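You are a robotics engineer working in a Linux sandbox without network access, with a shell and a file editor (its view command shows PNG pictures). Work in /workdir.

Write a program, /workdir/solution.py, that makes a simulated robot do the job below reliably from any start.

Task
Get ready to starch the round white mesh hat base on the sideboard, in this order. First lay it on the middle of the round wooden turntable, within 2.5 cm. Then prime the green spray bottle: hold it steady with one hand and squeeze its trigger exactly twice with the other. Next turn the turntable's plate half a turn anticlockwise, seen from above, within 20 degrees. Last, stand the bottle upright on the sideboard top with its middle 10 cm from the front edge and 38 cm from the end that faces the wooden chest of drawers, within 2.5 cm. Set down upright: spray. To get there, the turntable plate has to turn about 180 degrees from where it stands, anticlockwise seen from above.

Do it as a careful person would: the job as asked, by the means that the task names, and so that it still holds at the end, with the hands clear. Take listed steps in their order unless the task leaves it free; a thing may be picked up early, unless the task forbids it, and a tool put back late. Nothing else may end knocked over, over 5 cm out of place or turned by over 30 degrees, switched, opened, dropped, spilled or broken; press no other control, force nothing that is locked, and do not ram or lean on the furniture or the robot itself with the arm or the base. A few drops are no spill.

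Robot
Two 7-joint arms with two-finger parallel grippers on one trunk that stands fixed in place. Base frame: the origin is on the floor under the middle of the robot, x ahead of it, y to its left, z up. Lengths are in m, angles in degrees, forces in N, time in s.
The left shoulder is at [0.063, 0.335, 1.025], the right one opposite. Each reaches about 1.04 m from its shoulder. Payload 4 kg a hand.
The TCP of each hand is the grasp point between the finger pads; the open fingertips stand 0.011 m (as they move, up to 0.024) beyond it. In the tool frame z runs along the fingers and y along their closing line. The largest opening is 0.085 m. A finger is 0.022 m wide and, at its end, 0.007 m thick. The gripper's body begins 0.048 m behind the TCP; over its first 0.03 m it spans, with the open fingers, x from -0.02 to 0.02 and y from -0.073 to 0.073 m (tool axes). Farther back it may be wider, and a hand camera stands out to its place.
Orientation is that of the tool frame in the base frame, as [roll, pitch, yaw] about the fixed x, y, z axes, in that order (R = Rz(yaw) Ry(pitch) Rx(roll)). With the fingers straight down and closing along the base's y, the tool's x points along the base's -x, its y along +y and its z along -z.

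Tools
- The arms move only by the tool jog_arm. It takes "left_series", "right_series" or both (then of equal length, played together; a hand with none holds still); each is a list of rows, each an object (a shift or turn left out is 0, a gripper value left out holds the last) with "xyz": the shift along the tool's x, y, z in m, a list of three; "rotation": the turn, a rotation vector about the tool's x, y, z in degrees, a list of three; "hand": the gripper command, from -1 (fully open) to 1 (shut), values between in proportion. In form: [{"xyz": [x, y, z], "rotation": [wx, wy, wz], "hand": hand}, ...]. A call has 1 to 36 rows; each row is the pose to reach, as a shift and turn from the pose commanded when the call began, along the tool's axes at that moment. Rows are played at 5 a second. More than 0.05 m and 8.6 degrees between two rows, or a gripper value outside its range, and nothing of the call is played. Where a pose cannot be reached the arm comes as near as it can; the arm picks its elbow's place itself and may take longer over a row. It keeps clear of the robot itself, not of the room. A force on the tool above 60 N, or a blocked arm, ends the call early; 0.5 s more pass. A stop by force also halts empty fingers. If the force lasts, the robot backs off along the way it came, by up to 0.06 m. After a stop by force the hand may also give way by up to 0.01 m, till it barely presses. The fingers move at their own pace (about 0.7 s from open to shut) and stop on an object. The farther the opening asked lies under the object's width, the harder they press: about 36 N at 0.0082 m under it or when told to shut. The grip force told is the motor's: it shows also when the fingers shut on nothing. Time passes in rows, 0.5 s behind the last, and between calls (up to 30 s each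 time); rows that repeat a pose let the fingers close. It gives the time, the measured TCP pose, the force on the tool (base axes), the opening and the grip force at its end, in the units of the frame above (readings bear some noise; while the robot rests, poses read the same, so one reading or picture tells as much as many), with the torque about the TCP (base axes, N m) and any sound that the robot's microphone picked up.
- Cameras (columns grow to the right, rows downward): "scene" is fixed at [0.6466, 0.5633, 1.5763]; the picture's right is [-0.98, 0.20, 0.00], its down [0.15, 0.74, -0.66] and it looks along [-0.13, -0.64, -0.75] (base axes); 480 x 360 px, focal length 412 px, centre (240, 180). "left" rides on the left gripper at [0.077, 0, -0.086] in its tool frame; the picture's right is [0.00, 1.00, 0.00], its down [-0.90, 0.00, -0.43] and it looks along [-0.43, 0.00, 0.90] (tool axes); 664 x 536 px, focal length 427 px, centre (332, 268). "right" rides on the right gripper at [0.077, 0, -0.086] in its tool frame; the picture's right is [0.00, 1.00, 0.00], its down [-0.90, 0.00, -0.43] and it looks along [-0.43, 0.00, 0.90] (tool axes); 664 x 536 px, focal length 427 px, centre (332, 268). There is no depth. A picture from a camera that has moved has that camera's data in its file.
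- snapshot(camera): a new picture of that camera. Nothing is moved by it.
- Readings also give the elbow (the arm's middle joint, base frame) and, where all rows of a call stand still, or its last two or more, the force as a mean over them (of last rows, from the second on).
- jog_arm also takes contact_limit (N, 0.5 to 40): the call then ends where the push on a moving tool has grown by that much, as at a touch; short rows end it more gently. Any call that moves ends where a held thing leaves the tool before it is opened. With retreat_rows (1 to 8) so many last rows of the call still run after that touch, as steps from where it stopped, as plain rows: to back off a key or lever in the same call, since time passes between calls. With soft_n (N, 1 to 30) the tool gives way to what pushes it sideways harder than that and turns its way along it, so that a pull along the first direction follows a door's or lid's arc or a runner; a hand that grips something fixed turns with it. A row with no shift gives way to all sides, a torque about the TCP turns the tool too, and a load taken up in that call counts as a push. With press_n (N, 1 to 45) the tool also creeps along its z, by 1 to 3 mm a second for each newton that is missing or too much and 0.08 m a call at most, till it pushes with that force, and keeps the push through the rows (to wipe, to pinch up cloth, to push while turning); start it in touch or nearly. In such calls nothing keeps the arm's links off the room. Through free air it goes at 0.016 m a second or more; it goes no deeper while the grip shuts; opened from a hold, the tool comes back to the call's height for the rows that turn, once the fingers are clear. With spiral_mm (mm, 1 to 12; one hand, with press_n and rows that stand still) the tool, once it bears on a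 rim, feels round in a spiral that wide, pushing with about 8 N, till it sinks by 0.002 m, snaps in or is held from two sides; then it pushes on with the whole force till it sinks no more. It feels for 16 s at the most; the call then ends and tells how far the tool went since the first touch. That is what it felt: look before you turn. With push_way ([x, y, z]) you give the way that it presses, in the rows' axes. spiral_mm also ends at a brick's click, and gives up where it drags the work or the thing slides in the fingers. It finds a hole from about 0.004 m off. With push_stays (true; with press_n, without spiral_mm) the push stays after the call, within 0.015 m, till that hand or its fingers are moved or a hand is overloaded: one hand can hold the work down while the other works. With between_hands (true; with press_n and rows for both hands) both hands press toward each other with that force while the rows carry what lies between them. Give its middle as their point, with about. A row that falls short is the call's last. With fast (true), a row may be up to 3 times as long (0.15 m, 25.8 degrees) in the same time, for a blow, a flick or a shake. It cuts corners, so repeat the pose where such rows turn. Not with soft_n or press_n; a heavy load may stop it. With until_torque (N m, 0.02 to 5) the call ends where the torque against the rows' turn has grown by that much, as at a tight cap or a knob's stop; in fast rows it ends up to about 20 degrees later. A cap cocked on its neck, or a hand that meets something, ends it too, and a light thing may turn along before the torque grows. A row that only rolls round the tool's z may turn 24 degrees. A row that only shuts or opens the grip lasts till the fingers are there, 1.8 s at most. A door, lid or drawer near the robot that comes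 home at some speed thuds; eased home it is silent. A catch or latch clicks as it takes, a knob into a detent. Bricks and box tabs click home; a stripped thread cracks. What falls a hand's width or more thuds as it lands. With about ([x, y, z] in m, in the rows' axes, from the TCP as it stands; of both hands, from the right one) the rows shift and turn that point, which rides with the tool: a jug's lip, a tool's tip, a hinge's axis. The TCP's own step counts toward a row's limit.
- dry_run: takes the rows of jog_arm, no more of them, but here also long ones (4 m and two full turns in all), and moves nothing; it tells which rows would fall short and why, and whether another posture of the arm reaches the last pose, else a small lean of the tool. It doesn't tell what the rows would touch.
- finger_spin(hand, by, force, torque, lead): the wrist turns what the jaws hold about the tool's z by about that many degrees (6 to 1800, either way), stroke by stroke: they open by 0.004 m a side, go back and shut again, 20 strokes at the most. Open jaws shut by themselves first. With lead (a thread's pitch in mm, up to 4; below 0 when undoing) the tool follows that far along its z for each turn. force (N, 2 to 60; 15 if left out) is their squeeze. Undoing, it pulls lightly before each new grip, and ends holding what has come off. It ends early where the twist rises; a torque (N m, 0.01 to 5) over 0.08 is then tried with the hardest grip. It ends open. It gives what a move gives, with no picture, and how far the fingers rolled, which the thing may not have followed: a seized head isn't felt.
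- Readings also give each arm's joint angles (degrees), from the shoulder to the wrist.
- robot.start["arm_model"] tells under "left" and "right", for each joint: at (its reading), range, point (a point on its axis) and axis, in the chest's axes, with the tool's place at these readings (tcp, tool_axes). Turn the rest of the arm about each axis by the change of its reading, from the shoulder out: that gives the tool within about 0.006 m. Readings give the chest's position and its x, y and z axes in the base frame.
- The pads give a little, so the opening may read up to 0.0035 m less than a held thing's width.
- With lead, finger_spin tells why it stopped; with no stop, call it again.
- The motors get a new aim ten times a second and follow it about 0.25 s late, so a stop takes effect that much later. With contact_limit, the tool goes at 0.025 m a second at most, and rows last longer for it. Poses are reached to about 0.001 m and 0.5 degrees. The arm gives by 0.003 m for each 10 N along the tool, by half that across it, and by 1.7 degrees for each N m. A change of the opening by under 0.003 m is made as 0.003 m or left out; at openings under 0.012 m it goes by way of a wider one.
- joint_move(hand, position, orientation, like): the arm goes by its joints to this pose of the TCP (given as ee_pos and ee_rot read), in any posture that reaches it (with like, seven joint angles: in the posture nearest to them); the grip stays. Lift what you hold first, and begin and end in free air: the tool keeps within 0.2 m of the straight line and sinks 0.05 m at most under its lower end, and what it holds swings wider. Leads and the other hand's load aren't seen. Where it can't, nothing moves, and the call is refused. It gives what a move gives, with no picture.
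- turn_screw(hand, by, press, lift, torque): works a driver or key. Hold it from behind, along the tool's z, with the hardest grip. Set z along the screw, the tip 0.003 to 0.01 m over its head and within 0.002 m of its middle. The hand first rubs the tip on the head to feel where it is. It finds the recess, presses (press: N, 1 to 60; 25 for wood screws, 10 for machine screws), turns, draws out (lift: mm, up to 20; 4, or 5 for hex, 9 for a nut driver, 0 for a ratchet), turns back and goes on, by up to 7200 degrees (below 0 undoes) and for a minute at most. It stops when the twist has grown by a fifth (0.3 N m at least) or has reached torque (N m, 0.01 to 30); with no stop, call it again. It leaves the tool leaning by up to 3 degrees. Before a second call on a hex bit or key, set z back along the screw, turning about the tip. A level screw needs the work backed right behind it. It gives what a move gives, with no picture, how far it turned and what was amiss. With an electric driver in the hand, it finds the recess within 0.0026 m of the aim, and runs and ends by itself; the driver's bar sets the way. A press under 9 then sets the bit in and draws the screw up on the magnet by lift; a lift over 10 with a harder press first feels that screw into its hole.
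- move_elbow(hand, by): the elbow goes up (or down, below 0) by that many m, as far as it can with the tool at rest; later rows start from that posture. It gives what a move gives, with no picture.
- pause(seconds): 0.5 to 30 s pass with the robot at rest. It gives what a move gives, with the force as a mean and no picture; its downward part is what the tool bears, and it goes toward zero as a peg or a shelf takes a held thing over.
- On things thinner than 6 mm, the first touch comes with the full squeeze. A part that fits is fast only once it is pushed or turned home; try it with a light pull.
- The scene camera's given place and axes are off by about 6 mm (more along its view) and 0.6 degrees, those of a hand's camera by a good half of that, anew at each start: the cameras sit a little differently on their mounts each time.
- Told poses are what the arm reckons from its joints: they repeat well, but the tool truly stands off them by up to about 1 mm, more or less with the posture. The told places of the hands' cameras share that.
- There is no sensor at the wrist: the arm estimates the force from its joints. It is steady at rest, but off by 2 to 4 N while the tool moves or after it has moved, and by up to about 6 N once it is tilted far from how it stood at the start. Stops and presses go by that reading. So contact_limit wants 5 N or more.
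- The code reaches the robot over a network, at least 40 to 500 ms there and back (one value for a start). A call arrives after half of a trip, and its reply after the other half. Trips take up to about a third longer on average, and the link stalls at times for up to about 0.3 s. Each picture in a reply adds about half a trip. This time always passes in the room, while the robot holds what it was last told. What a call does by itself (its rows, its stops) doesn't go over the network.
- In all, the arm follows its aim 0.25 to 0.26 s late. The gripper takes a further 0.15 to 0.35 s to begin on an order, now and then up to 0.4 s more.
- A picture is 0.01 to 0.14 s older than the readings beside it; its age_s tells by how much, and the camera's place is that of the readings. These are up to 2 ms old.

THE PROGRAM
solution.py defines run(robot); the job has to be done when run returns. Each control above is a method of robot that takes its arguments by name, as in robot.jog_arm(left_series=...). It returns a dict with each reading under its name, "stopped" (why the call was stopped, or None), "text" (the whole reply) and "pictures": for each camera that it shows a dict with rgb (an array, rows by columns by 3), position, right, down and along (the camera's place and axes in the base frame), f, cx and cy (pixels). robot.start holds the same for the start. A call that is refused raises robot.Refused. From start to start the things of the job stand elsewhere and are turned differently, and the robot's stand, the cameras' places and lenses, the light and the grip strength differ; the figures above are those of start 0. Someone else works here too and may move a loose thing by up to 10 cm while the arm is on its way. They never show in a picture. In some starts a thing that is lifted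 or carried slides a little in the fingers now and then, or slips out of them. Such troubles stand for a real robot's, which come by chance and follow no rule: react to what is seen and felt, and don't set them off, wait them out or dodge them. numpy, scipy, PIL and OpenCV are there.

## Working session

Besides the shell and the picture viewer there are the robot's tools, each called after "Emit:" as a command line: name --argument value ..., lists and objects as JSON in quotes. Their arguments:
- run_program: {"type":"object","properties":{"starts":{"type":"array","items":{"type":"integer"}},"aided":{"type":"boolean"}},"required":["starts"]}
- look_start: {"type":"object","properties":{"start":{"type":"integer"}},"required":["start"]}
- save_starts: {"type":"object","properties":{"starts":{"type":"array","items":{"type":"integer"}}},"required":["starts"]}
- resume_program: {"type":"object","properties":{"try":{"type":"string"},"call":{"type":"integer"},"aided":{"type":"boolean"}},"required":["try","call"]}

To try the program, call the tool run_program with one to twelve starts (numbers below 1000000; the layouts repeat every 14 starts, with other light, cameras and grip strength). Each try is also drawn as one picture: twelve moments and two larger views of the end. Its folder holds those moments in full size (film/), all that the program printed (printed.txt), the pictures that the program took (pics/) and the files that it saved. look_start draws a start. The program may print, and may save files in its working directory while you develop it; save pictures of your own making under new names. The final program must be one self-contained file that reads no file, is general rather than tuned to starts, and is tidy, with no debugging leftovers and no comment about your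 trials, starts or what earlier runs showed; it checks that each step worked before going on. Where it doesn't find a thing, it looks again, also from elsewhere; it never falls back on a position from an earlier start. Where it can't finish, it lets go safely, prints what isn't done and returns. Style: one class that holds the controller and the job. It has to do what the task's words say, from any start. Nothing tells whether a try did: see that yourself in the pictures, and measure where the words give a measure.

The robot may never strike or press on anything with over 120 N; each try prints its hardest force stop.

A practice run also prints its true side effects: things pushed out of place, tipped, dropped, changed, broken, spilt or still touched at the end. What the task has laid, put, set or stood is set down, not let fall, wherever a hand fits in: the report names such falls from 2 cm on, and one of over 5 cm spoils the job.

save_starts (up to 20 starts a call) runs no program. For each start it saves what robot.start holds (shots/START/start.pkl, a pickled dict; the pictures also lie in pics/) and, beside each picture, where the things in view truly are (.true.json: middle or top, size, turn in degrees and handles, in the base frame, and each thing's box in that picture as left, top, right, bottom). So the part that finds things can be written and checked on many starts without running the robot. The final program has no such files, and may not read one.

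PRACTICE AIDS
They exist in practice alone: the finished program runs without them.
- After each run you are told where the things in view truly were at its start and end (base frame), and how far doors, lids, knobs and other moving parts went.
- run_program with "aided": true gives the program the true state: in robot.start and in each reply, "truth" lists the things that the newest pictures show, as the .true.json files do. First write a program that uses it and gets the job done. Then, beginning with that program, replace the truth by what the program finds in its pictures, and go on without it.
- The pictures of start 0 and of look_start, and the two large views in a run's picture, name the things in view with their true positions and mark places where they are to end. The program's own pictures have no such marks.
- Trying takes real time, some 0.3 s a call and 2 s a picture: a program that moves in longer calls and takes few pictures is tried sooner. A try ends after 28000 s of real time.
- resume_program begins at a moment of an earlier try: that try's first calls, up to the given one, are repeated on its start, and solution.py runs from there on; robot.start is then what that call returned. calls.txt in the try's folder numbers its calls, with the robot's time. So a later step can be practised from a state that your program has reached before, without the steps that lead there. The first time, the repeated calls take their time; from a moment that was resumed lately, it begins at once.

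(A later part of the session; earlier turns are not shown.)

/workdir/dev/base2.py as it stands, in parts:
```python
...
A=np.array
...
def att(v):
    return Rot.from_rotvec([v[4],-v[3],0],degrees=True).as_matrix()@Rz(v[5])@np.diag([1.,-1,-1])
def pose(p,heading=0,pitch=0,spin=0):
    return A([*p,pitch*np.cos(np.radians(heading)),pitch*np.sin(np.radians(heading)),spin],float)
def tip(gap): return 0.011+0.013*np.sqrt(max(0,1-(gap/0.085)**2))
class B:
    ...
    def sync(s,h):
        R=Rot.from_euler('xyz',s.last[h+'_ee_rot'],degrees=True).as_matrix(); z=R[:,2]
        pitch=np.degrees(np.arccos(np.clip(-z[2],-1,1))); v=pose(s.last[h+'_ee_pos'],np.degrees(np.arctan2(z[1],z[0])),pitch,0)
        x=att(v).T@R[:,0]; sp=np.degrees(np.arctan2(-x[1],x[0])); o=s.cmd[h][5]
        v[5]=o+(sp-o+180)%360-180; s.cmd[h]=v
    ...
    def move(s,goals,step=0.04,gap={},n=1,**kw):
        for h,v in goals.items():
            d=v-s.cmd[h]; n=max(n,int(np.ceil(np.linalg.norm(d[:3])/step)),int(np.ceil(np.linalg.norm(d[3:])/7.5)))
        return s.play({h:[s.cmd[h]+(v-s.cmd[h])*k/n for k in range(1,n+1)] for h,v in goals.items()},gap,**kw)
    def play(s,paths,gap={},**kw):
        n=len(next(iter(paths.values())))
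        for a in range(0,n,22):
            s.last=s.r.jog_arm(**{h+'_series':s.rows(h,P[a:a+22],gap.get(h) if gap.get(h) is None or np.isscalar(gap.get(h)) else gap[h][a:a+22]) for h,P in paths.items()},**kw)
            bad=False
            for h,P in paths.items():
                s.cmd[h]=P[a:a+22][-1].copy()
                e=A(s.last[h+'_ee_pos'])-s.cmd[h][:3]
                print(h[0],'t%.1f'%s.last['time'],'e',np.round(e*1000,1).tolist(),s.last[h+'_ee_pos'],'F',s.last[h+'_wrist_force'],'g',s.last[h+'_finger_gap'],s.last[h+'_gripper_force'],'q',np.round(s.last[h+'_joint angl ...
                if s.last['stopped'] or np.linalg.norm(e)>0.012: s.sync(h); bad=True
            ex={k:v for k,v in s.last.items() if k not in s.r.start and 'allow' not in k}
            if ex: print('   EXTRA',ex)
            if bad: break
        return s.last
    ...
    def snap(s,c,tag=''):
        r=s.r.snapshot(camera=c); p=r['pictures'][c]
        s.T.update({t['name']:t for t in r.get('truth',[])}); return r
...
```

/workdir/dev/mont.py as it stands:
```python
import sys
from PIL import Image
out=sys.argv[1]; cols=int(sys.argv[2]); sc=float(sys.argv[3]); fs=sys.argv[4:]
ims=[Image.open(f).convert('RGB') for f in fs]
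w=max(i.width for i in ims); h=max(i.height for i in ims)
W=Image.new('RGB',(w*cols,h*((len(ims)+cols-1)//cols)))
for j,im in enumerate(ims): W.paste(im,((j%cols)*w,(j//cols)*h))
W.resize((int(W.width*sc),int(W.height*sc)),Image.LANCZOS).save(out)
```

```bash
cd /workdir; cut -c1-170 runs/005_start0/printed.txt | tail -n +9
```

```text
l t15.5 e [-0.2, 0.4, 0.4] [0.6184, 0.0789, 0.8327] F [1.1, 1.0, -0.2] g 0.0281 0.1 q [32, 41, 18, 98, -47, 25, -71] 
r t15.5 e [0.7, -0.3, -0.1] [0.6193, -0.0708, 0.8322] F [1.2, -0.2, 1.1] g 0.0276 0.0 q [19, 41, -4, 96, -12, 19, -100] 
0.058 [1.11, 0.99, -0.22] [1.3, 0.0, 1.0]
l t17.6 e [0.5, 0.7, 0.6] [0.6191, 0.0772, 0.8329] F [1.2, 2.4, 1.0] g 0.0281 0.1 q [32, 41, 18, 97, -47, 25, -72] 
r t17.6 e [0.2, -0.6, 0.1] [0.6188, -0.0691, 0.8324] F [1.6, -0.7, 0.4] g 0.0276 0.1 q [19, 41, -4, 96, -12, 19, -101] 
0.056 [1.22, 2.02, 0.8] [1.2, -0.1, 0.6]
l t19.9 e [0.1, 1.0, 0.3] [0.6187, 0.0765, 0.8326] F [1.2, 3.0, 0.5] g 0.0281 0.0 q [32, 41, 18, 97, -47, 25, -72] 
r t19.9 e [0.4, -1.0, 0.3] [0.619, -0.0685, 0.8326] F [1.4, -1.2, 1.2] g 0.0276 0.1 q [20, 41, -4, 96, -12, 20, -101] 
0.055 [1.12, 2.58, 0.32] [1.3, -0.1, 0.9]
l t22.0 e [-0.4, 0.9, 0.4] [0.6182, 0.0754, 0.8327] F [1.4, 3.2, -0.8] g 0.0281 0.1 q [33, 41, 18, 97, -47, 25, -72] 
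r t22.0 e [0.5, -0.9, 0.3] [0.6191, -0.0674, 0.8326] F [1.1, -0.9, 0.7] g 0.0276 0.1 q [20, 41, -3, 96, -12, 20, -101] 
0.054 [1.45, 2.67, -0.79] [1.1, 0.3, 0.6]
l t24.2 e [0.4, 0.8, -0.1] [0.619, 0.0743, 0.8322] F [1.3, 3.8, 0.2] g 0.0281 0.1 q [33, 41, 18, 97, -47, 25, -72] 
r t24.2 e [0.5, -0.5, 0.3] [0.6191, -0.066, 0.8326] F [0.5, -1.6, 0.6] g 0.0276 0.0 q [20, 41, -3, 96, -12, 20, -101] 
0.053 [1.13, 3.4, -0.24] [0.7, -0.5, 0.7]
l t26.4 e [0.2, 1.1, 0.2] [0.6188, 0.0736, 0.8325] F [1.2, 4.0, -0.2] g 0.0281 0.0 q [33, 41, 18, 97, -47, 25, -72] 
r t26.4 e [1.0, -0.8, 0.4] [0.6196, -0.0653, 0.8327] F [1.3, -1.9, 0.7] g 0.0276 0.0 q [20, 41, -3, 96, -12, 20, -101] 
0.052 [1.14, 3.66, -0.24] [1.2, -1.2, 0.9]
{'name': 'buckram hat base', 'centre': [0.625, 0.004, 0.815], 'size': [0.12, 0.12, 0.029], 'yaw': 176.0, 'tilt': 0, 'foot_top_z': [0.8, 0.83]}
l t30.0 e [-0.3, 0.4, -0.1] [0.6183, 0.0729, 0.8792] F [0.8, 3.2, -0.5] g 0.0281 0.1 q [37, 38, 25, 95, -43, 32, -77] 
r t30.0 e [-0.2, -0.5, 0.5] [0.6184, -0.065, 0.8798] F [1.0, -3.0, 0.4] g 0.0276 0.1 q [22, 37, -1, 94, -12, 26, -102] 
{'name': 'buckram hat base', 'centre': [0.625, 0.004, 0.861], 'size': [0.12, 0.12, 0.029], 'yaw': 175.0, 'tilt': 2, 'foot_top_z': [0.844, 0.878]}
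l t34.0 e [0.7, 0.8, -0.2] [0.7433, 0.2593, 0.8791] F [0.9, 2.0, -1.3] g 0.0281 0.1 q [10, 47, 22, 74, -44, 48, -62] 
r t34.0 e [0.4, -0.2, 0.3] [0.743, 0.1213, 0.8796] F [0.7, -0.7, -0.1] g 0.0276 0.2 q [35, 64, 8, 35, -11, 57, -119] 
{'name': 'buckram hat base', 'centre': [0.751, 0.19, 0.858], 'size': [0.12, 0.12, 0.029], 'yaw': 175.0, 'tilt': 10, 'foot_top_z': [0.833, 0.884]}
l t36.1 e [0.3, 0.4, -0.4] [0.7429, 0.2589, 0.8669] F [2.5, 2.2, 0.0] g 0.0281 0.1 q [10, 48, 21, 75, -44, 47, -61] 
r t36.1 e [-0.2, -0.1, -0.2] [0.7424, 0.1214, 0.8671] F [1.3, -1.3, 1.4] g 0.0276 0.1 q [35, 64, 8, 37, -11, 55, -118] 
l t38.1 e [0.1, -0.3, -0.3] [0.7427, 0.2782, 0.867] F [2.4, -0.4, 0.1] g 0.0281 0.1 q [8, 48, 21, 74, -44, 48, -59] 
r t38.1 e [0.1, -0.3, 0.6] [0.7427, 0.1012, 0.8679] F [0.3, 0.4, -0.2] g 0.0276 0.1 q [34, 62, 8, 42, -12, 52, -116] 
l t39.5 e [-0.1, 1.2, -0.5] [0.7425, 0.2877, 0.9858] F [0.7, -0.8, -1.0] g 0.0281 0.0 q [8, 42, 25, 64, -38, 62, -68] 
r t39.5 e [-0.0, -0.1, -0.2] [0.7426, 0.0934, 0.9861] F [1.3, -0.8, 1.4] g 0.0276 0.0 q [33, 59, 9, 27, -11, 70, -118] 
{'name': 'buckram hat base', 'centre': [0.75, 0.19, 0.848], 'size': [0.12, 0.12, 0.029], 'yaw': 175.0, 'tilt': 0, 'foot_top_z': [0.834, 0.863]}
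```

```bash
cd /workdir; sed -e "s/^                print(h\[0\]/                if s.verbose or s.last['stopped']: print(h[0]/; s/if ex: print/if ex and s.verbose: print/; s/^    T={}/    T={}; verbose=True/" -i dev/base2.py; cat dev/base2.py > solution.py; cat >> solution.py <<'E'
def run(robot):
    b=B(robot); b.T.update({t['name']:t for t in robot.start['truth']}); b.verbose=False
    b.move({'left':pose([0.5,0.2,1.1],0,0,-90),'right':pose([0.5,-0.2,1.1],0,0,90)})
    def hat():
        b.snap('left'); t=b.T['buckram hat base']; return t['centre'],t['tilt'],t['foot_top_z']
    for gap,pitch,lean,rr,hz in[(0.045,8,25,0.049,0.016),(0.045,8,25,0.044,0.016),(0.028,10,25,0.048,0.016),(0.065,4,25,0.040,0.016),(0.0,10,25,0.049,0.016)]:
        def pair(c,r):
            out={}
            for h,sg in(('left',1),('right',-1)):
                v=A([0,0,0,pitch,-sg*lean,-sg*90.]); R=att(v)
                corner=R@A([0.011,0,tip(gap)])
                v[:3]=c+A([0,sg*r,hz])-corner; out[h]=v
            return out
        H=A(b.T['buckram hat base']['centre']); H[2]=0.8
        b.move(pair(H+[0,0,0.08],0.072),gap={'left':gap,'right':gap},n=4)
        b.move(pair(H,0.068),step=0.02)
        F=lambda:(b.last['left_wrist_force'][1],b.last['right_wrist_force'][1])
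        r0=np.sqrt(0.06**2-gap**2/4); print('CFG',gap,pitch,lean,rr,'touch at',round(r0,4))
        for r in np.linspace(r0+0.002,rr,4):
            b.move(pair(H,r),step=0.003); print('  r %.4f'%r,F())
        print('  held',hat())
        b.move(pair(H+[0,0,0.047],r),step=0.01)
        print('  lifted',F(),hat())
        b.move(pair(H+[0.06,-0.06,0.047],r),step=0.012)
        b.move(pair(H+[0.0,0,0.047],r),step=0.012)
        print('  carried',F(),hat()); b.snap('scene')
        b.move(pair(H+[0,0,0.001],r),step=0.008)
        b.move(pair(H+[0,0,0.001],0.068),step=0.004)
        print('  down',hat())
        b.move(pair(H+[0,0,0.08],0.072))
E
```

```text
(no output)
```

Emit:
run_program --starts '[4]' --aided true

```text
start 4: the program ran to its end; ended at 112 s after 86 calls; force stops 0; side effects: none; picture: runs/006_start4/film.png
truly, at the start (base frame, m): buckram hat base middle [0.589, 0.024, 0.814], turned 177.0 degrees; turntable top [0.7, 0.19, 0.834], turned -90.0 degrees; starch spray middle [0.881, -0.147, 0.912], turned 0.0 degrees; spray starch bottle trigger middle [0.851, -0.147, 0.98], turned to -0.0 degrees (shut 0.0, open 20.0); turntable plate middle [0.699, 0.19, 0.827], turned to 0.0 degrees (shut 0.0, open 360.0); crochet hook middle [0.631, 0.533, 1.017], turned 5.0 degrees; timer dial middle [0.62, -0.2, 0.848], turned to 0.0 degrees (shut 0.0, open 355.0); hook pot middle [0.62, 0.54, 0.999], turned -90.0 degrees; crochet hook middle [0.63, 0.549, 1.017], turned 5.0 degrees; kitchen timer middle [0.62, -0.2, 0.817], turned -90.0 degrees
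truly, at the end (base frame, m): buckram hat base middle [0.581, 0.025, 0.814], turned 176.0 degrees; turntable top [0.703, 0.193, 0.834], turned -94.0 degrees; starch spray middle [0.881, -0.147, 0.912], turned 0.0 degrees; spray starch bottle trigger middle [0.851, -0.147, 0.98], turned to -0.0 degrees (shut 0.0, open 20.0); turntable plate middle [0.702, 0.193, 0.827], turned to -3.7 degrees (shut 0.0, open 360.0); timer dial middle [0.62, -0.2, 0.848], turned to 0.0 degrees (shut 0.0, open 355.0); kitchen timer middle [0.62, -0.2, 0.817], turned -90.0 degrees; notions jar middle [0.892, -0.03, 0.882], turned -90.0 degrees; wooden jar lid middle [0.892, -0.03, 0.967], turned -90.0 degrees; hook pot middle [0.62, 0.54, 0.999], turned -90.0 degrees; crochet hook middle [0.631, 0.533, 1.017], turned 5.0 degrees; crochet hook middle [0.63, 0.549, 1.017], turned 5.0 degrees
truly, parts that move: spray starch bottle trigger turns from 0 (shut) to 20 (open) degrees: -0 at the start, -0 to -0 on the way, -0 at the end; turntable plate turns from 0 (shut) to 360 (open) degrees: 0 at the start, -3.7 to 1.3 on the way, -3.7 at the end; timer dial turns from 0 (shut) to 355 (open) degrees: 0 at the start, 0 to 0 on the way, 0 at the end; top sideboard drawer slides from 0 (shut) to 308 (open) mm: 0 at the start, 0 to 0 on the way, 0 at the end; left sideboard door turns from 0 (shut) to 108 (open) degrees: 0 at the start, 0 to 0 on the way, 0 at the end
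CFG 0.045 8 25 0.049 touch at 0.0556
  r 0.0576 (1.7, -0.9)
  r 0.0547 (1.4, -1.1)
  r 0.0519 (1.9, -2.3)
  r 0.0490 (4.3, -4.4)
  held ([0.589, 0.025, 0.815], 0, [0.8, 0.829])
  lifted (3.2, -0.3) ([0.588, 0.025, 0.861], 3, [0.843, 0.879])
  carried (1.2, 0.9) ([0.586, 0.024, 0.814], 0, [0.8, 0.829])
  down ([0.586, 0.024, 0.814], 0, [0.8, 0.829])
CFG 0.045 8 25 0.044 touch at 0.0556
  r 0.0576 (0.8, 0.2)
  r 0.0531 (1.4, 0.0)
  r 0.0485 (6.2, -3.3)
  r 0.0440 (7.3, -4.5)
  held ([0.585, 0.025, 0.815], 0, [0.8, 0.829])
  lifted (3.7, -1.6) ([0.584, 0.024, 0.862], 1, [0.846, 0.878])
  carried (3.2, -1.3) ([0.583, 0.025, 0.86], 9, [0.835, 0.885])
  down ([0.585, 0.024, 0.814], 0, [0.8, 0.829])
CFG 0.028 10 25 0.048 touch at 0.0583
  r 0.0603 (1.3, 0.4)
  r 0.0562 (1.9, 0.4)
  r 0.0521 (3.6, -2.4)
  r 0.0480 (6.8, -4.1)
  held ([0.584, 0.024, 0.815], 0, [0.8, 0.829])
  lifted (2.4, -0.6) ([0.584, 0.024, 0.862], 1, [0.847, 0.878])
  carried (2.0, -0.3) ([0.584, 0.024, 0.86], 7, [0.838, 0.883])
  down ([0.585, 0.024, 0.814], 0, [0.8, 0.829])
CFG 0.065 4 25 0.04 touch at 0.0504
  r 0.0524 (2.7, -0.5)
  r 0.0483 (2.3, -0.7)
  r 0.0441 (1.5, -0.2)
  r 0.0400 (5.9, -5.2)
  held ([0.586, 0.025, 0.814], 0, [0.8, 0.829])
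  lifted (0.8, -0.3) ([0.582, 0.024, 0.814], 0, [0.8, 0.829])
  carried (1.2, -0.2) ([0.582, 0.024, 0.814], 0, [0.8, 0.829])
  down ([0.582, 0.024, 0.814], 0, [0.8, 0.829])
CFG 0.0 10 25 0.049 touch at 0.06
  r 0.0620 (1.6, -0.3)
  r 0.0577 (2.1, 0.0)
  r 0.0533 (3.9, -2.4)
  r 0.0490 (5.9, -4.3)
  held ([0.582, 0.024, 0.815], 0, [0.8, 0.83])
  lifted (3.1, -0.9) ([0.582, 0.024, 0.863], 0, [0.848, 0.878])
  carried (1.5, -0.6) ([0.582, 0.025, 0.863], 0, [0.848, 0.877])
  down ([0.581, 0.025, 0.814], 0, [0.8, 0.829])
```

```bash
cd /workdir; cut -c1-170 runs/006_start4/printed.txt | head -30;  ls runs/006_start4/pics/*.png | xargs -n1 basename | tr '\n' ' '
```

```text
CFG 0.045 8 25 0.049 touch at 0.0556
  r 0.0576 (1.7, -0.9)
  r 0.0547 (1.4, -1.1)
  r 0.0519 (1.9, -2.3)
  r 0.0490 (4.3, -4.4)
  held ([0.589, 0.025, 0.815], 0, [0.8, 0.829])
  lifted (3.2, -0.3) ([0.588, 0.025, 0.861], 3, [0.843, 0.879])
  carried (1.2, 0.9) ([0.586, 0.024, 0.814], 0, [0.8, 0.829])
  down ([0.586, 0.024, 0.814], 0, [0.8, 0.829])
CFG 0.045 8 25 0.044 touch at 0.0556
  r 0.0576 (0.8, 0.2)
  r 0.0531 (1.4, 0.0)
  r 0.0485 (6.2, -3.3)
  r 0.0440 (7.3, -4.5)
  held ([0.585, 0.025, 0.815], 0, [0.8, 0.829])
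  lifted (3.7, -1.6) ([0.584, 0.024, 0.862], 1, [0.846, 0.878])
  carried (3.2, -1.3) ([0.583, 0.025, 0.86], 9, [0.835, 0.885])
  down ([0.585, 0.024, 0.814], 0, [0.8, 0.829])
CFG 0.028 10 25 0.048 touch at 0.0583
  r 0.0603 (1.3, 0.4)
  r 0.0562 (1.9, 0.4)
  r 0.0521 (3.6, -2.4)
  r 0.0480 (6.8, -4.1)
  held ([0.584, 0.024, 0.815], 0, [0.8, 0.829])
  lifted (2.4, -0.6) ([0.584, 0.024, 0.862], 1, [0.847, 0.878])
  carried (2.0, -0.3) ([0.584, 0.024, 0.86], 7, [0.838, 0.883])
  down ([0.585, 0.024, 0.814], 0, [0.8, 0.829])
CFG 0.065 4 25 0.04 touch at 0.0504
  r 0.0524 (2.7, -0.5)
  r 0.0483 (2.3, -0.7)
000_left.png 000_right.png 000_scene.png 010_left.png 012_left.png 016_left.png 017_scene.png 020_left.png 030_left.png 032_left.png 036_left.png 037_scene.png 040_left.png 050_left.png 052_left.png 056_left.png 057_scene.png 060_left.png 070_left.png 073_left.png 076_left.png 078_scene.png 081_left.png 091_left.png 094_left.png 098_left.png 099_scene.png 102_left.png 
```

```bash
cd /workdir; P=runs/006_start4/pics; python3 dev/mont.py dev/m.png 3 0.75 $P/030_left.png $P/032_left.png $P/036_left.png $P/091_left.png $P/094_left.png $P/098_left.png
```

```text
(no output)
```

View /workdir/dev/m.png

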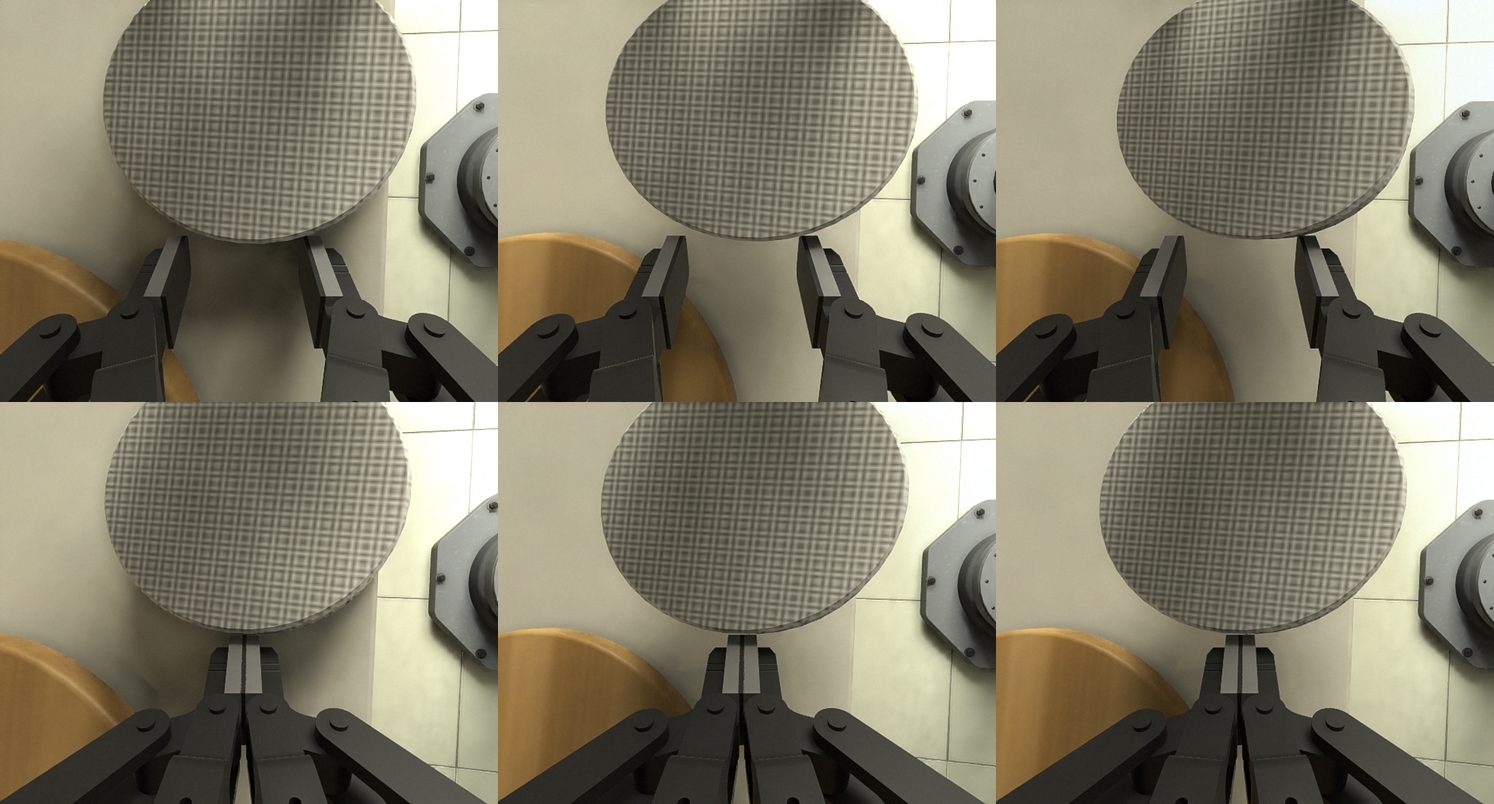

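```bash
cd /workdir; cat dev/base2.py > solution.py; cat >> solution.py <<'E'
def run(robot):
    b=B(robot); b.T.update({t['name']:t for t in robot.start['truth']}); b.verbose=False
    b.move({'left':pose([0.5,0.2,1.1],0,0,-90),'right':pose([0.5,-0.2,1.1],0,0,90)})
    def hat():
        b.snap('left'); t=b.T['buckram hat base']; return t['centre'],t['tilt'],t['foot_top_z']
    gap,pitch,lean,hz=0.0,10,25,0.016
    def pair(c,r):
        out={}
        for h,sg in(('left',1),('right',-1)):
            v=A([0,0,0,pitch,-sg*lean,-sg*90.]); R=att(v)
            corner=R@A([0.011,0,tip(gap)])
            v[:3]=c+A([0,sg*r,hz])-corner; out[h]=v
        return out
    def st():
        o=[]
        for h in('left','right'):
            R=Rot.from_euler('xyz',b.last[h+'_ee_rot'],degrees=True).as_matrix()
            o.append((np.round(A(b.last[h+'_ee_pos'])+R@A([0.011,0,tip(gap)]),4).tolist(),np.round(Rot.from_matrix(R@att(b.cmd[h]).T).as_rotvec(degrees=True),1).tolist(),b.last[h+'_wrist_force']))
        return o
    H=A(b.T['buckram hat base']['centre']); H[2]=0.8
    b.move(pair(H+[0,0,0.08],0.072),gap={'left':gap,'right':gap},n=4)
    b.move(pair(H,0.068),step=0.02)
    b.move({'left':pair(H,0.052)['left']},step=0.003); print(st(),hat())
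    b.move({'left':pair(H,0.068)['left']},step=0.005)
    b.move({'right':pair(H,0.052)['right']},step=0.003); print(st(),hat())
    H=A(b.T['buckram hat base']['centre']); H[2]=0.8
    for r in (0.06,0.056,0.053,0.05,0.047,0.044,0.041):
        b.move(pair(H,r),step=0.003); print('r',r,st())
    print(hat()); b.snap('scene')
    b.move(pair(H+[0,0,0.047],r),step=0.01); print(st(),hat())
    b.move(pair(H+[0.06,-0.06,0.047],r),step=0.012); print(st())
    b.move(pair(H+[0.0,0,0.047],r),step=0.012); print(st(),hat())
    b.move(pair(H+[0,0,0.001],r),step=0.008)
    b.move(pair(H+[0,0,0.001],0.062),step=0.004); print('down',hat())
    H=A(b.T['buckram hat base']['centre']); H[2]=0.8
    b.move(pair(H,0.057),step=0.003)
    b.verbose=True
    def carry(shifts):
        about=att(b.cmd['right']).T@((b.cmd['left'][:3]+b.cmd['right'][:3])/2-b.cmd['right'][:3])
        rows={h+'_series':[{'xyz':(att(b.cmd[h]).T@A(s)).tolist()} for s in shifts] for h in b.cmd}
        b.last=robot.jog_arm(**rows,between_hands=True,press_n=6,about=about.tolist())
        print({k:v for k,v in b.last.items() if k not in robot.start},b.last['stopped'])
        for h in b.cmd: b.sync(h)
        print(st(),hat())
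    carry([[0,0,0]]*8)
    carry([[0,0,0.009*k] for k in range(1,6)]+[[0.01*k,-0.01*k,0.045] for k in range(1,7)])
    carry([[-0.01*k,0.01*k,0] for k in range(1,7)]+[[-0.06,0.06,-0.009*k] for k in range(1,6)])
    b.move(pair(H+[0,0,0.001],0.068),step=0.004); print('down',hat())
    b.move(pair(H+[0,0,0.08],0.072))
E
```

```text
(no output)
```

Emit:
run_program --starts '[8]' --aided true

```text
start 8: the program ran to its end; ended at 44 s after 35 calls; force stops 0; side effects: none; picture: runs/007_start8/film.png
truly, at the start (base frame, m): buckram hat base middle [0.645, -0.11, 0.814], turned -11.0 degrees; turntable top [0.75, 0.14, 0.834], turned -90.0 degrees; starch spray middle [0.887, -0.254, 0.912], turned 0.0 degrees; spray starch bottle trigger middle [0.857, -0.254, 0.98], turned to -0.0 degrees (shut 0.0, open 20.0); turntable plate middle [0.749, 0.14, 0.827], turned to 0.0 degrees (shut 0.0, open 360.0); sideboard top top [0.788, -0.4, 0.8], turned -90.0 degrees
truly, at the end (base frame, m): buckram hat base middle [0.645, -0.106, 0.814], turned -11.0 degrees; turntable top [0.75, 0.14, 0.834], turned -90.0 degrees; starch spray middle [0.887, -0.254, 0.912], turned 0.0 degrees; spray starch bottle trigger middle [0.857, -0.254, 0.98], turned to -0.0 degrees (shut 0.0, open 20.0); turntable plate middle [0.749, 0.14, 0.827], turned to 0.0 degrees (shut 0.0, open 360.0); sideboard top top [0.788, -0.4, 0.8], turned -90.0 degrees; timer dial middle [0.67, -0.251, 0.848], turned to 0.0 degrees (shut 0.0, open 355.0); kitchen timer middle [0.67, -0.251, 0.817], turned -90.0 degrees; notions jar middle [0.838, -0.08, 0.882], turned -90.0 degrees; wooden jar lid middle [0.838, -0.08, 0.967], turned -90.0 degrees; top sideboard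 drawer middle [0.722, -0.4, 0.63], slid to 0.0 (shut 0.0, open 0.308); lining cloth middle [0.753, -0.524, 0.819], its own corners [[0.636, -0.385, 0.82], [0.628, -0.639, 0.821], [0.852, -0.654, 0.819], [0.861, -0.4, 0.819]], 100% lying open; pressing board middle [0.75, -0.55, 0.809], turned -90.0 degrees; iron plug middle [0.987, -0.47, 1.0], turned -90.0 degrees
truly, parts that move: spray starch bottle trigger turns from 0 (shut) to 20 (open) degrees: -0 at the start, -0 to -0 on the way, -0 at the end; turntable plate turns from 0 (shut) to 360 (open) degrees: 0 at the start, 0 to 0 on the way, 0 at the end; timer dial turns from 0 (shut) to 355 (open) degrees: 0 at the start, 0 to 0 on the way, 0 at the end; top sideboard drawer slides from 0 (shut) to 308 (open) mm: 0 at the start, 0 to 0 on the way, 0 at the end; left sideboard door turns from 0 (shut) to 108 (open) degrees: 0 at the start, 0 to 0 on the way, 0 at the end
, [-0.6, 4.0, 1.3]), ([0.647, -0.1554, 0.8164], [-0.2, 0.2, -0.2], [-0.1, -2.7, -1.0])]
r 0.044 [([0.6478, -0.0565, 0.8155], [0.5, 0.1, 0.2], [-1.6, 5.4, -0.2]), ([0.6469, -0.1527, 0.8162], [-0.2, 0.2, -0.2], [0.7, -4.3, 0.6])]
r 0.041 [([0.6475, -0.0593, 0.8155], [0.6, 0.1, 0.2], [-2.1, 6.2, -0.2]), ([0.6464, -0.1502, 0.8165], [-0.3, 0.2, -0.2], [0.1, -4.3, 0.3])]
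([0.647, -0.105, 0.816], 1, [0.801, 0.831])
[([0.6472, -0.0609, 0.8626], [0.5, 0.1, 0.2], [-1.8, 3.6, -0.9]), ([0.6461, -0.1481, 0.8631], [-0.1, 0.2, -0.1], [-0.2, -1.3, -0.5])] ([0.646, -0.105, 0.863], 0, [0.848, 0.878])
[([0.7066, -0.1219, 0.8616], [0.3, -0.0, 0.1], [-1.7, 3.4, -0.9]), ([0.7062, -0.2085, 0.8627], [-0.1, 0.2, -0.1], [-1.1, -2.2, 0.9])]
[([0.647, -0.0619, 0.8629], [0.1, -0.2, 0.2], [-0.8, 2.0, -0.5]), ([0.6462, -0.148, 0.8631], [-0.1, 0.1, -0.1], [0.9, -2.0, 1.4])] ([0.646, -0.106, 0.863], 0, [0.849, 0.878])
down ([0.646, -0.106, 0.814], 0, [0.8, 0.829])
{'left_mean force': [-1.65, 4.38, 1.0], 'right_mean force': [-1.01, -2.71, 0.84], "left joints allow a turn about the tool's z of": [150.0, -280.0], "right joints allow a turn about the tool's z of": [310.0, -130.0]} None
[([0.6476, -0.0536, 0.8157], [0.0, 0.0, 0.0], [-2.7, 4.4, 1.1]), ([0.6466, -0.1585, 0.8157], [-0.0, 0.0, -0.0], [-1.0, -2.4, 0.6])] ([0.646, -0.107, 0.815], 0, [0.8, 0.829])
{"left joints allow a turn about the tool's z of": [120.0, -260.0], "right joints allow a turn about the tool's z of": [300.0, -120.0]} None
[([0.7079, -0.1187, 0.8613], [0.0, -0.0, -0.0], [-0.9, 4.2, -0.4]), ([0.7063, -0.2122, 0.8603], [-0.0, 0.0, 0.0], [-0.3, -1.5, 1.6])] ([0.706, -0.166, 0.861], 0, [0.846, 0.876])
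{"left joints allow a turn about the tool's z of": [150.0, -280.0], "right joints allow a turn about the tool's z of": [310.0, -140.0]} None
[([0.6474, -0.0652, 0.8155], [-0.0, -0.0, -0.0], [-2.4, 5.4, -0.3]), ([0.6479, -0.1471, 0.8161], [-0.0, 0.0, -0.0], [-1.1, -3.8, 2.5])] ([0.647, -0.107, 0.816], 1, [0.801, 0.832])
l t41.6 e [-0.8, -3.3, 0.6] [0.6416, -0.0212, 0.8344] F [-0.6, -0.8, -0.3] g 0.0 23.3 q [21, 50, -3, 77, -29, 37, 88] 
r t41.6 e [-0.7, 3.7, -0.2] [0.6417, -0.1904, 0.8336] F [-1.0, 1.9, 1.6] g 0.0 23.4 q [-1, 45, -3, 87, -35, 42, 114] 
down ([0.645, -0.106, 0.814], 0, [0.8, 0.829])
l t43.5 e [-0.5, -2.9, 0.4] [0.6419, -0.0168, 0.9132] F [-0.8, 1.4, 0.6] g 0.0 23.0 q [22, 44, -1, 73, -26, 47, 83] 
r t43.5 e [-1.1, 3.4, -1.2] [0.6413, -0.1947, 0.9116] F [0.3, 0.4, 0.4] g 0.0 23.9 q [-1, 39, -2, 83, -31, 52, 108]
```

```bash
cd /workdir; cut -c1-260 runs/007_start8/printed.txt | head -12
```

```text
[([0.6456, -0.0573, 0.8164], [0.2, 0.2, -0.0], [-1.4, 0.8, 0.0]), ([0.6447, -0.1778, 0.8162], [0.1, 0.2, 0.0], [0.1, 0.8, 2.6])] ([0.645, -0.115, 0.814], 0, [0.8, 0.829])
[([0.6455, -0.0415, 0.8163], [0.2, 0.2, -0.0], [-1.1, -1.0, -0.6]), ([0.6449, -0.1615, 0.816], [0.0, 0.2, 0.0], [-0.2, -0.3, 2.3])] ([0.646, -0.105, 0.814], 0, [0.8, 0.829])
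r 0.06 [([0.6464, -0.0445, 0.8158], [0.3, 0.2, -0.0], [-1.0, 0.1, 0.5]), ([0.6463, -0.1657, 0.8165], [0.1, 0.2, -0.1], [-1.1, 0.9, 0.6])]
r 0.056 [([0.6464, -0.0481, 0.8166], [0.2, 0.2, -0.0], [-1.0, 0.5, 1.5]), ([0.6463, -0.1616, 0.8164], [0.0, 0.2, 0.0], [-0.8, 0.2, -0.6])]
r 0.053 [([0.6471, -0.0493, 0.8163], [0.4, 0.2, 0.2], [-1.2, 3.9, 1.0]), ([0.6465, -0.16, 0.8164], [-0.1, 0.2, -0.2], [-0.9, -2.0, -0.9])]
r 0.05 [([0.6476, -0.0517, 0.816], [0.5, 0.1, 0.2], [-0.5, 3.5, 0.4]), ([0.647, -0.1576, 0.8165], [-0.2, 0.2, -0.2], [-0.8, -2.9, -0.7])]
r 0.047 [([0.6474, -0.0541, 0.8156], [0.4, 0.2, 0.2], [-0.6, 4.0, 1.3]), ([0.647, -0.1554, 0.8164], [-0.2, 0.2, -0.2], [-0.1, -2.7, -1.0])]
r 0.044 [([0.6478, -0.0565, 0.8155], [0.5, 0.1, 0.2], [-1.6, 5.4, -0.2]), ([0.6469, -0.1527, 0.8162], [-0.2, 0.2, -0.2], [0.7, -4.3, 0.6])]
r 0.041 [([0.6475, -0.0593, 0.8155], [0.6, 0.1, 0.2], [-2.1, 6.2, -0.2]), ([0.6464, -0.1502, 0.8165], [-0.3, 0.2, -0.2], [0.1, -4.3, 0.3])]
([0.647, -0.105, 0.816], 1, [0.801, 0.831])
[([0.6472, -0.0609, 0.8626], [0.5, 0.1, 0.2], [-1.8, 3.6, -0.9]), ([0.6461, -0.1481, 0.8631], [-0.1, 0.2, -0.1], [-0.2, -1.3, -0.5])] ([0.646, -0.105, 0.863], 0, [0.848, 0.878])
[([0.7066, -0.1219, 0.8616], [0.3, -0.0, 0.1], [-1.7, 3.4, -0.9]), ([0.7062, -0.2085, 0.8627], [-0.1, 0.2, -0.1], [-1.1, -2.2, 0.9])]
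```

```bash
cd /workdir; P=runs/007_start8/pics; ls $P/*.png | xargs -n1 basename | tr '\n' ' '; L=($(ls $P/*_left.png)); python3 dev/mont.py dev/m.png 3 0.75 ${L[1]} ${L[3]} ${L[4]} ${L[7]} ${L[8]} $(ls $P/*scene.png | tail -1)
```

```text
000_left.png 000_right.png 000_scene.png 006_left.png 010_left.png 019_left.png 020_scene.png 022_left.png 026_left.png 029_left.png 033_left.png 036_left.png 038_left.png 041_left.png 
```

View /workdir/dev/m.png

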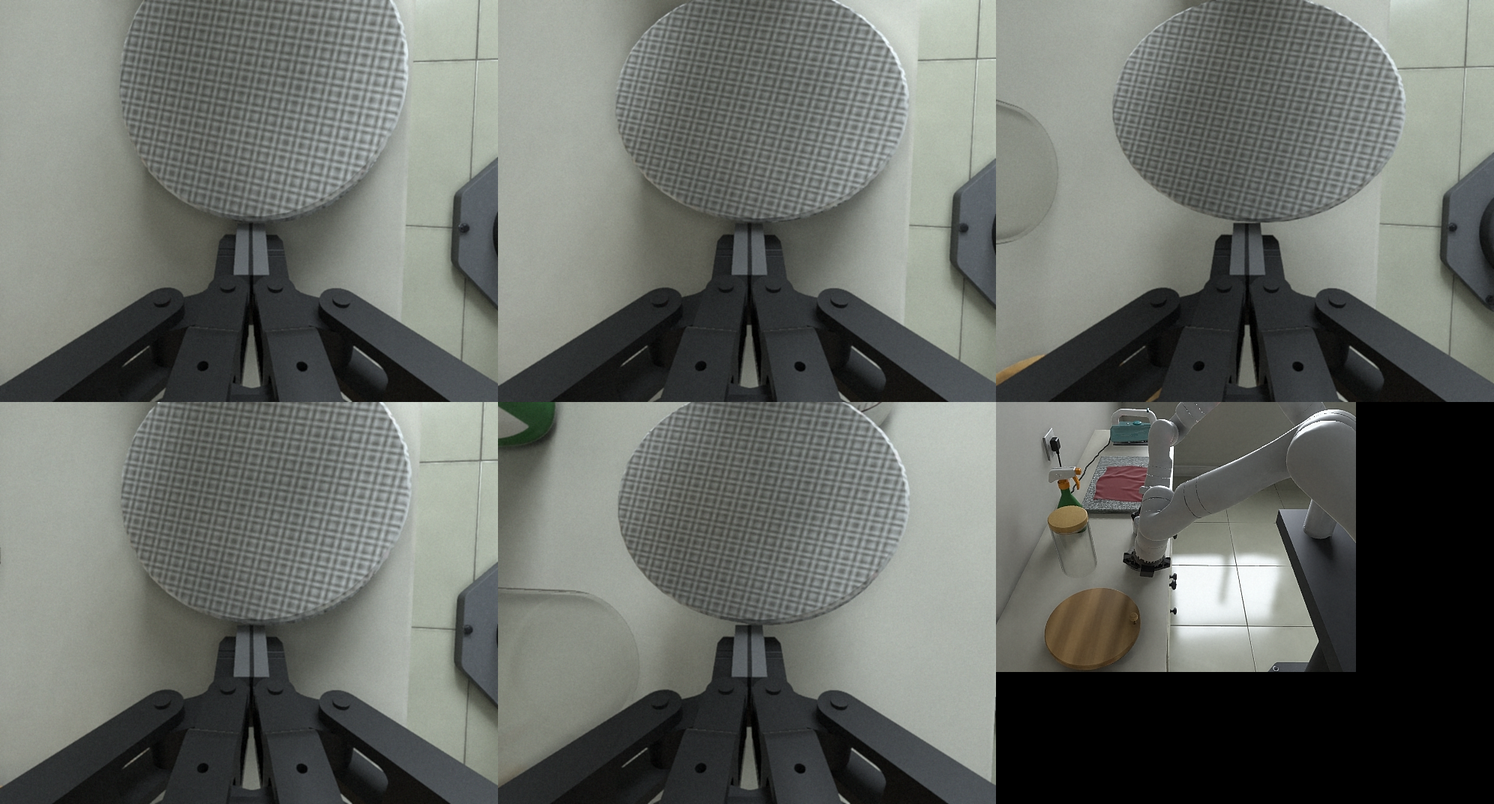

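```bash
cd /workdir; cat dev/base2.py > solution.py; cat >> solution.py <<'E'
def run(robot):
    b=B(robot); b.T.update({t['name']:t for t in robot.start['truth']}); b.verbose=False; out=[]
    def look(tag):
        for c in('left','right'):
            r=b.snap(c); out.append((tag,c,r['pictures'][c]))
    b.move({'left':pose([0.45,0.25,1.22],0,0,-90),'right':pose([0.45,-0.25,1.22],0,0,90)})
    b.move({'left':pose([0.58,0.22,1.2],0,32,0),'right':pose([0.58,-0.12,1.2],0,32,0)}); look('A')
    b.move({'left':pose([0.56,0.12,1.22],0,52,0),'right':pose([0.56,-0.24,1.22],0,52,0)}); look('B')
    pickle.dump(dict(pics=out,T=b.T,start=robot.start),open('survey.pkl','wb'))
E
```

```text
(no output)
```

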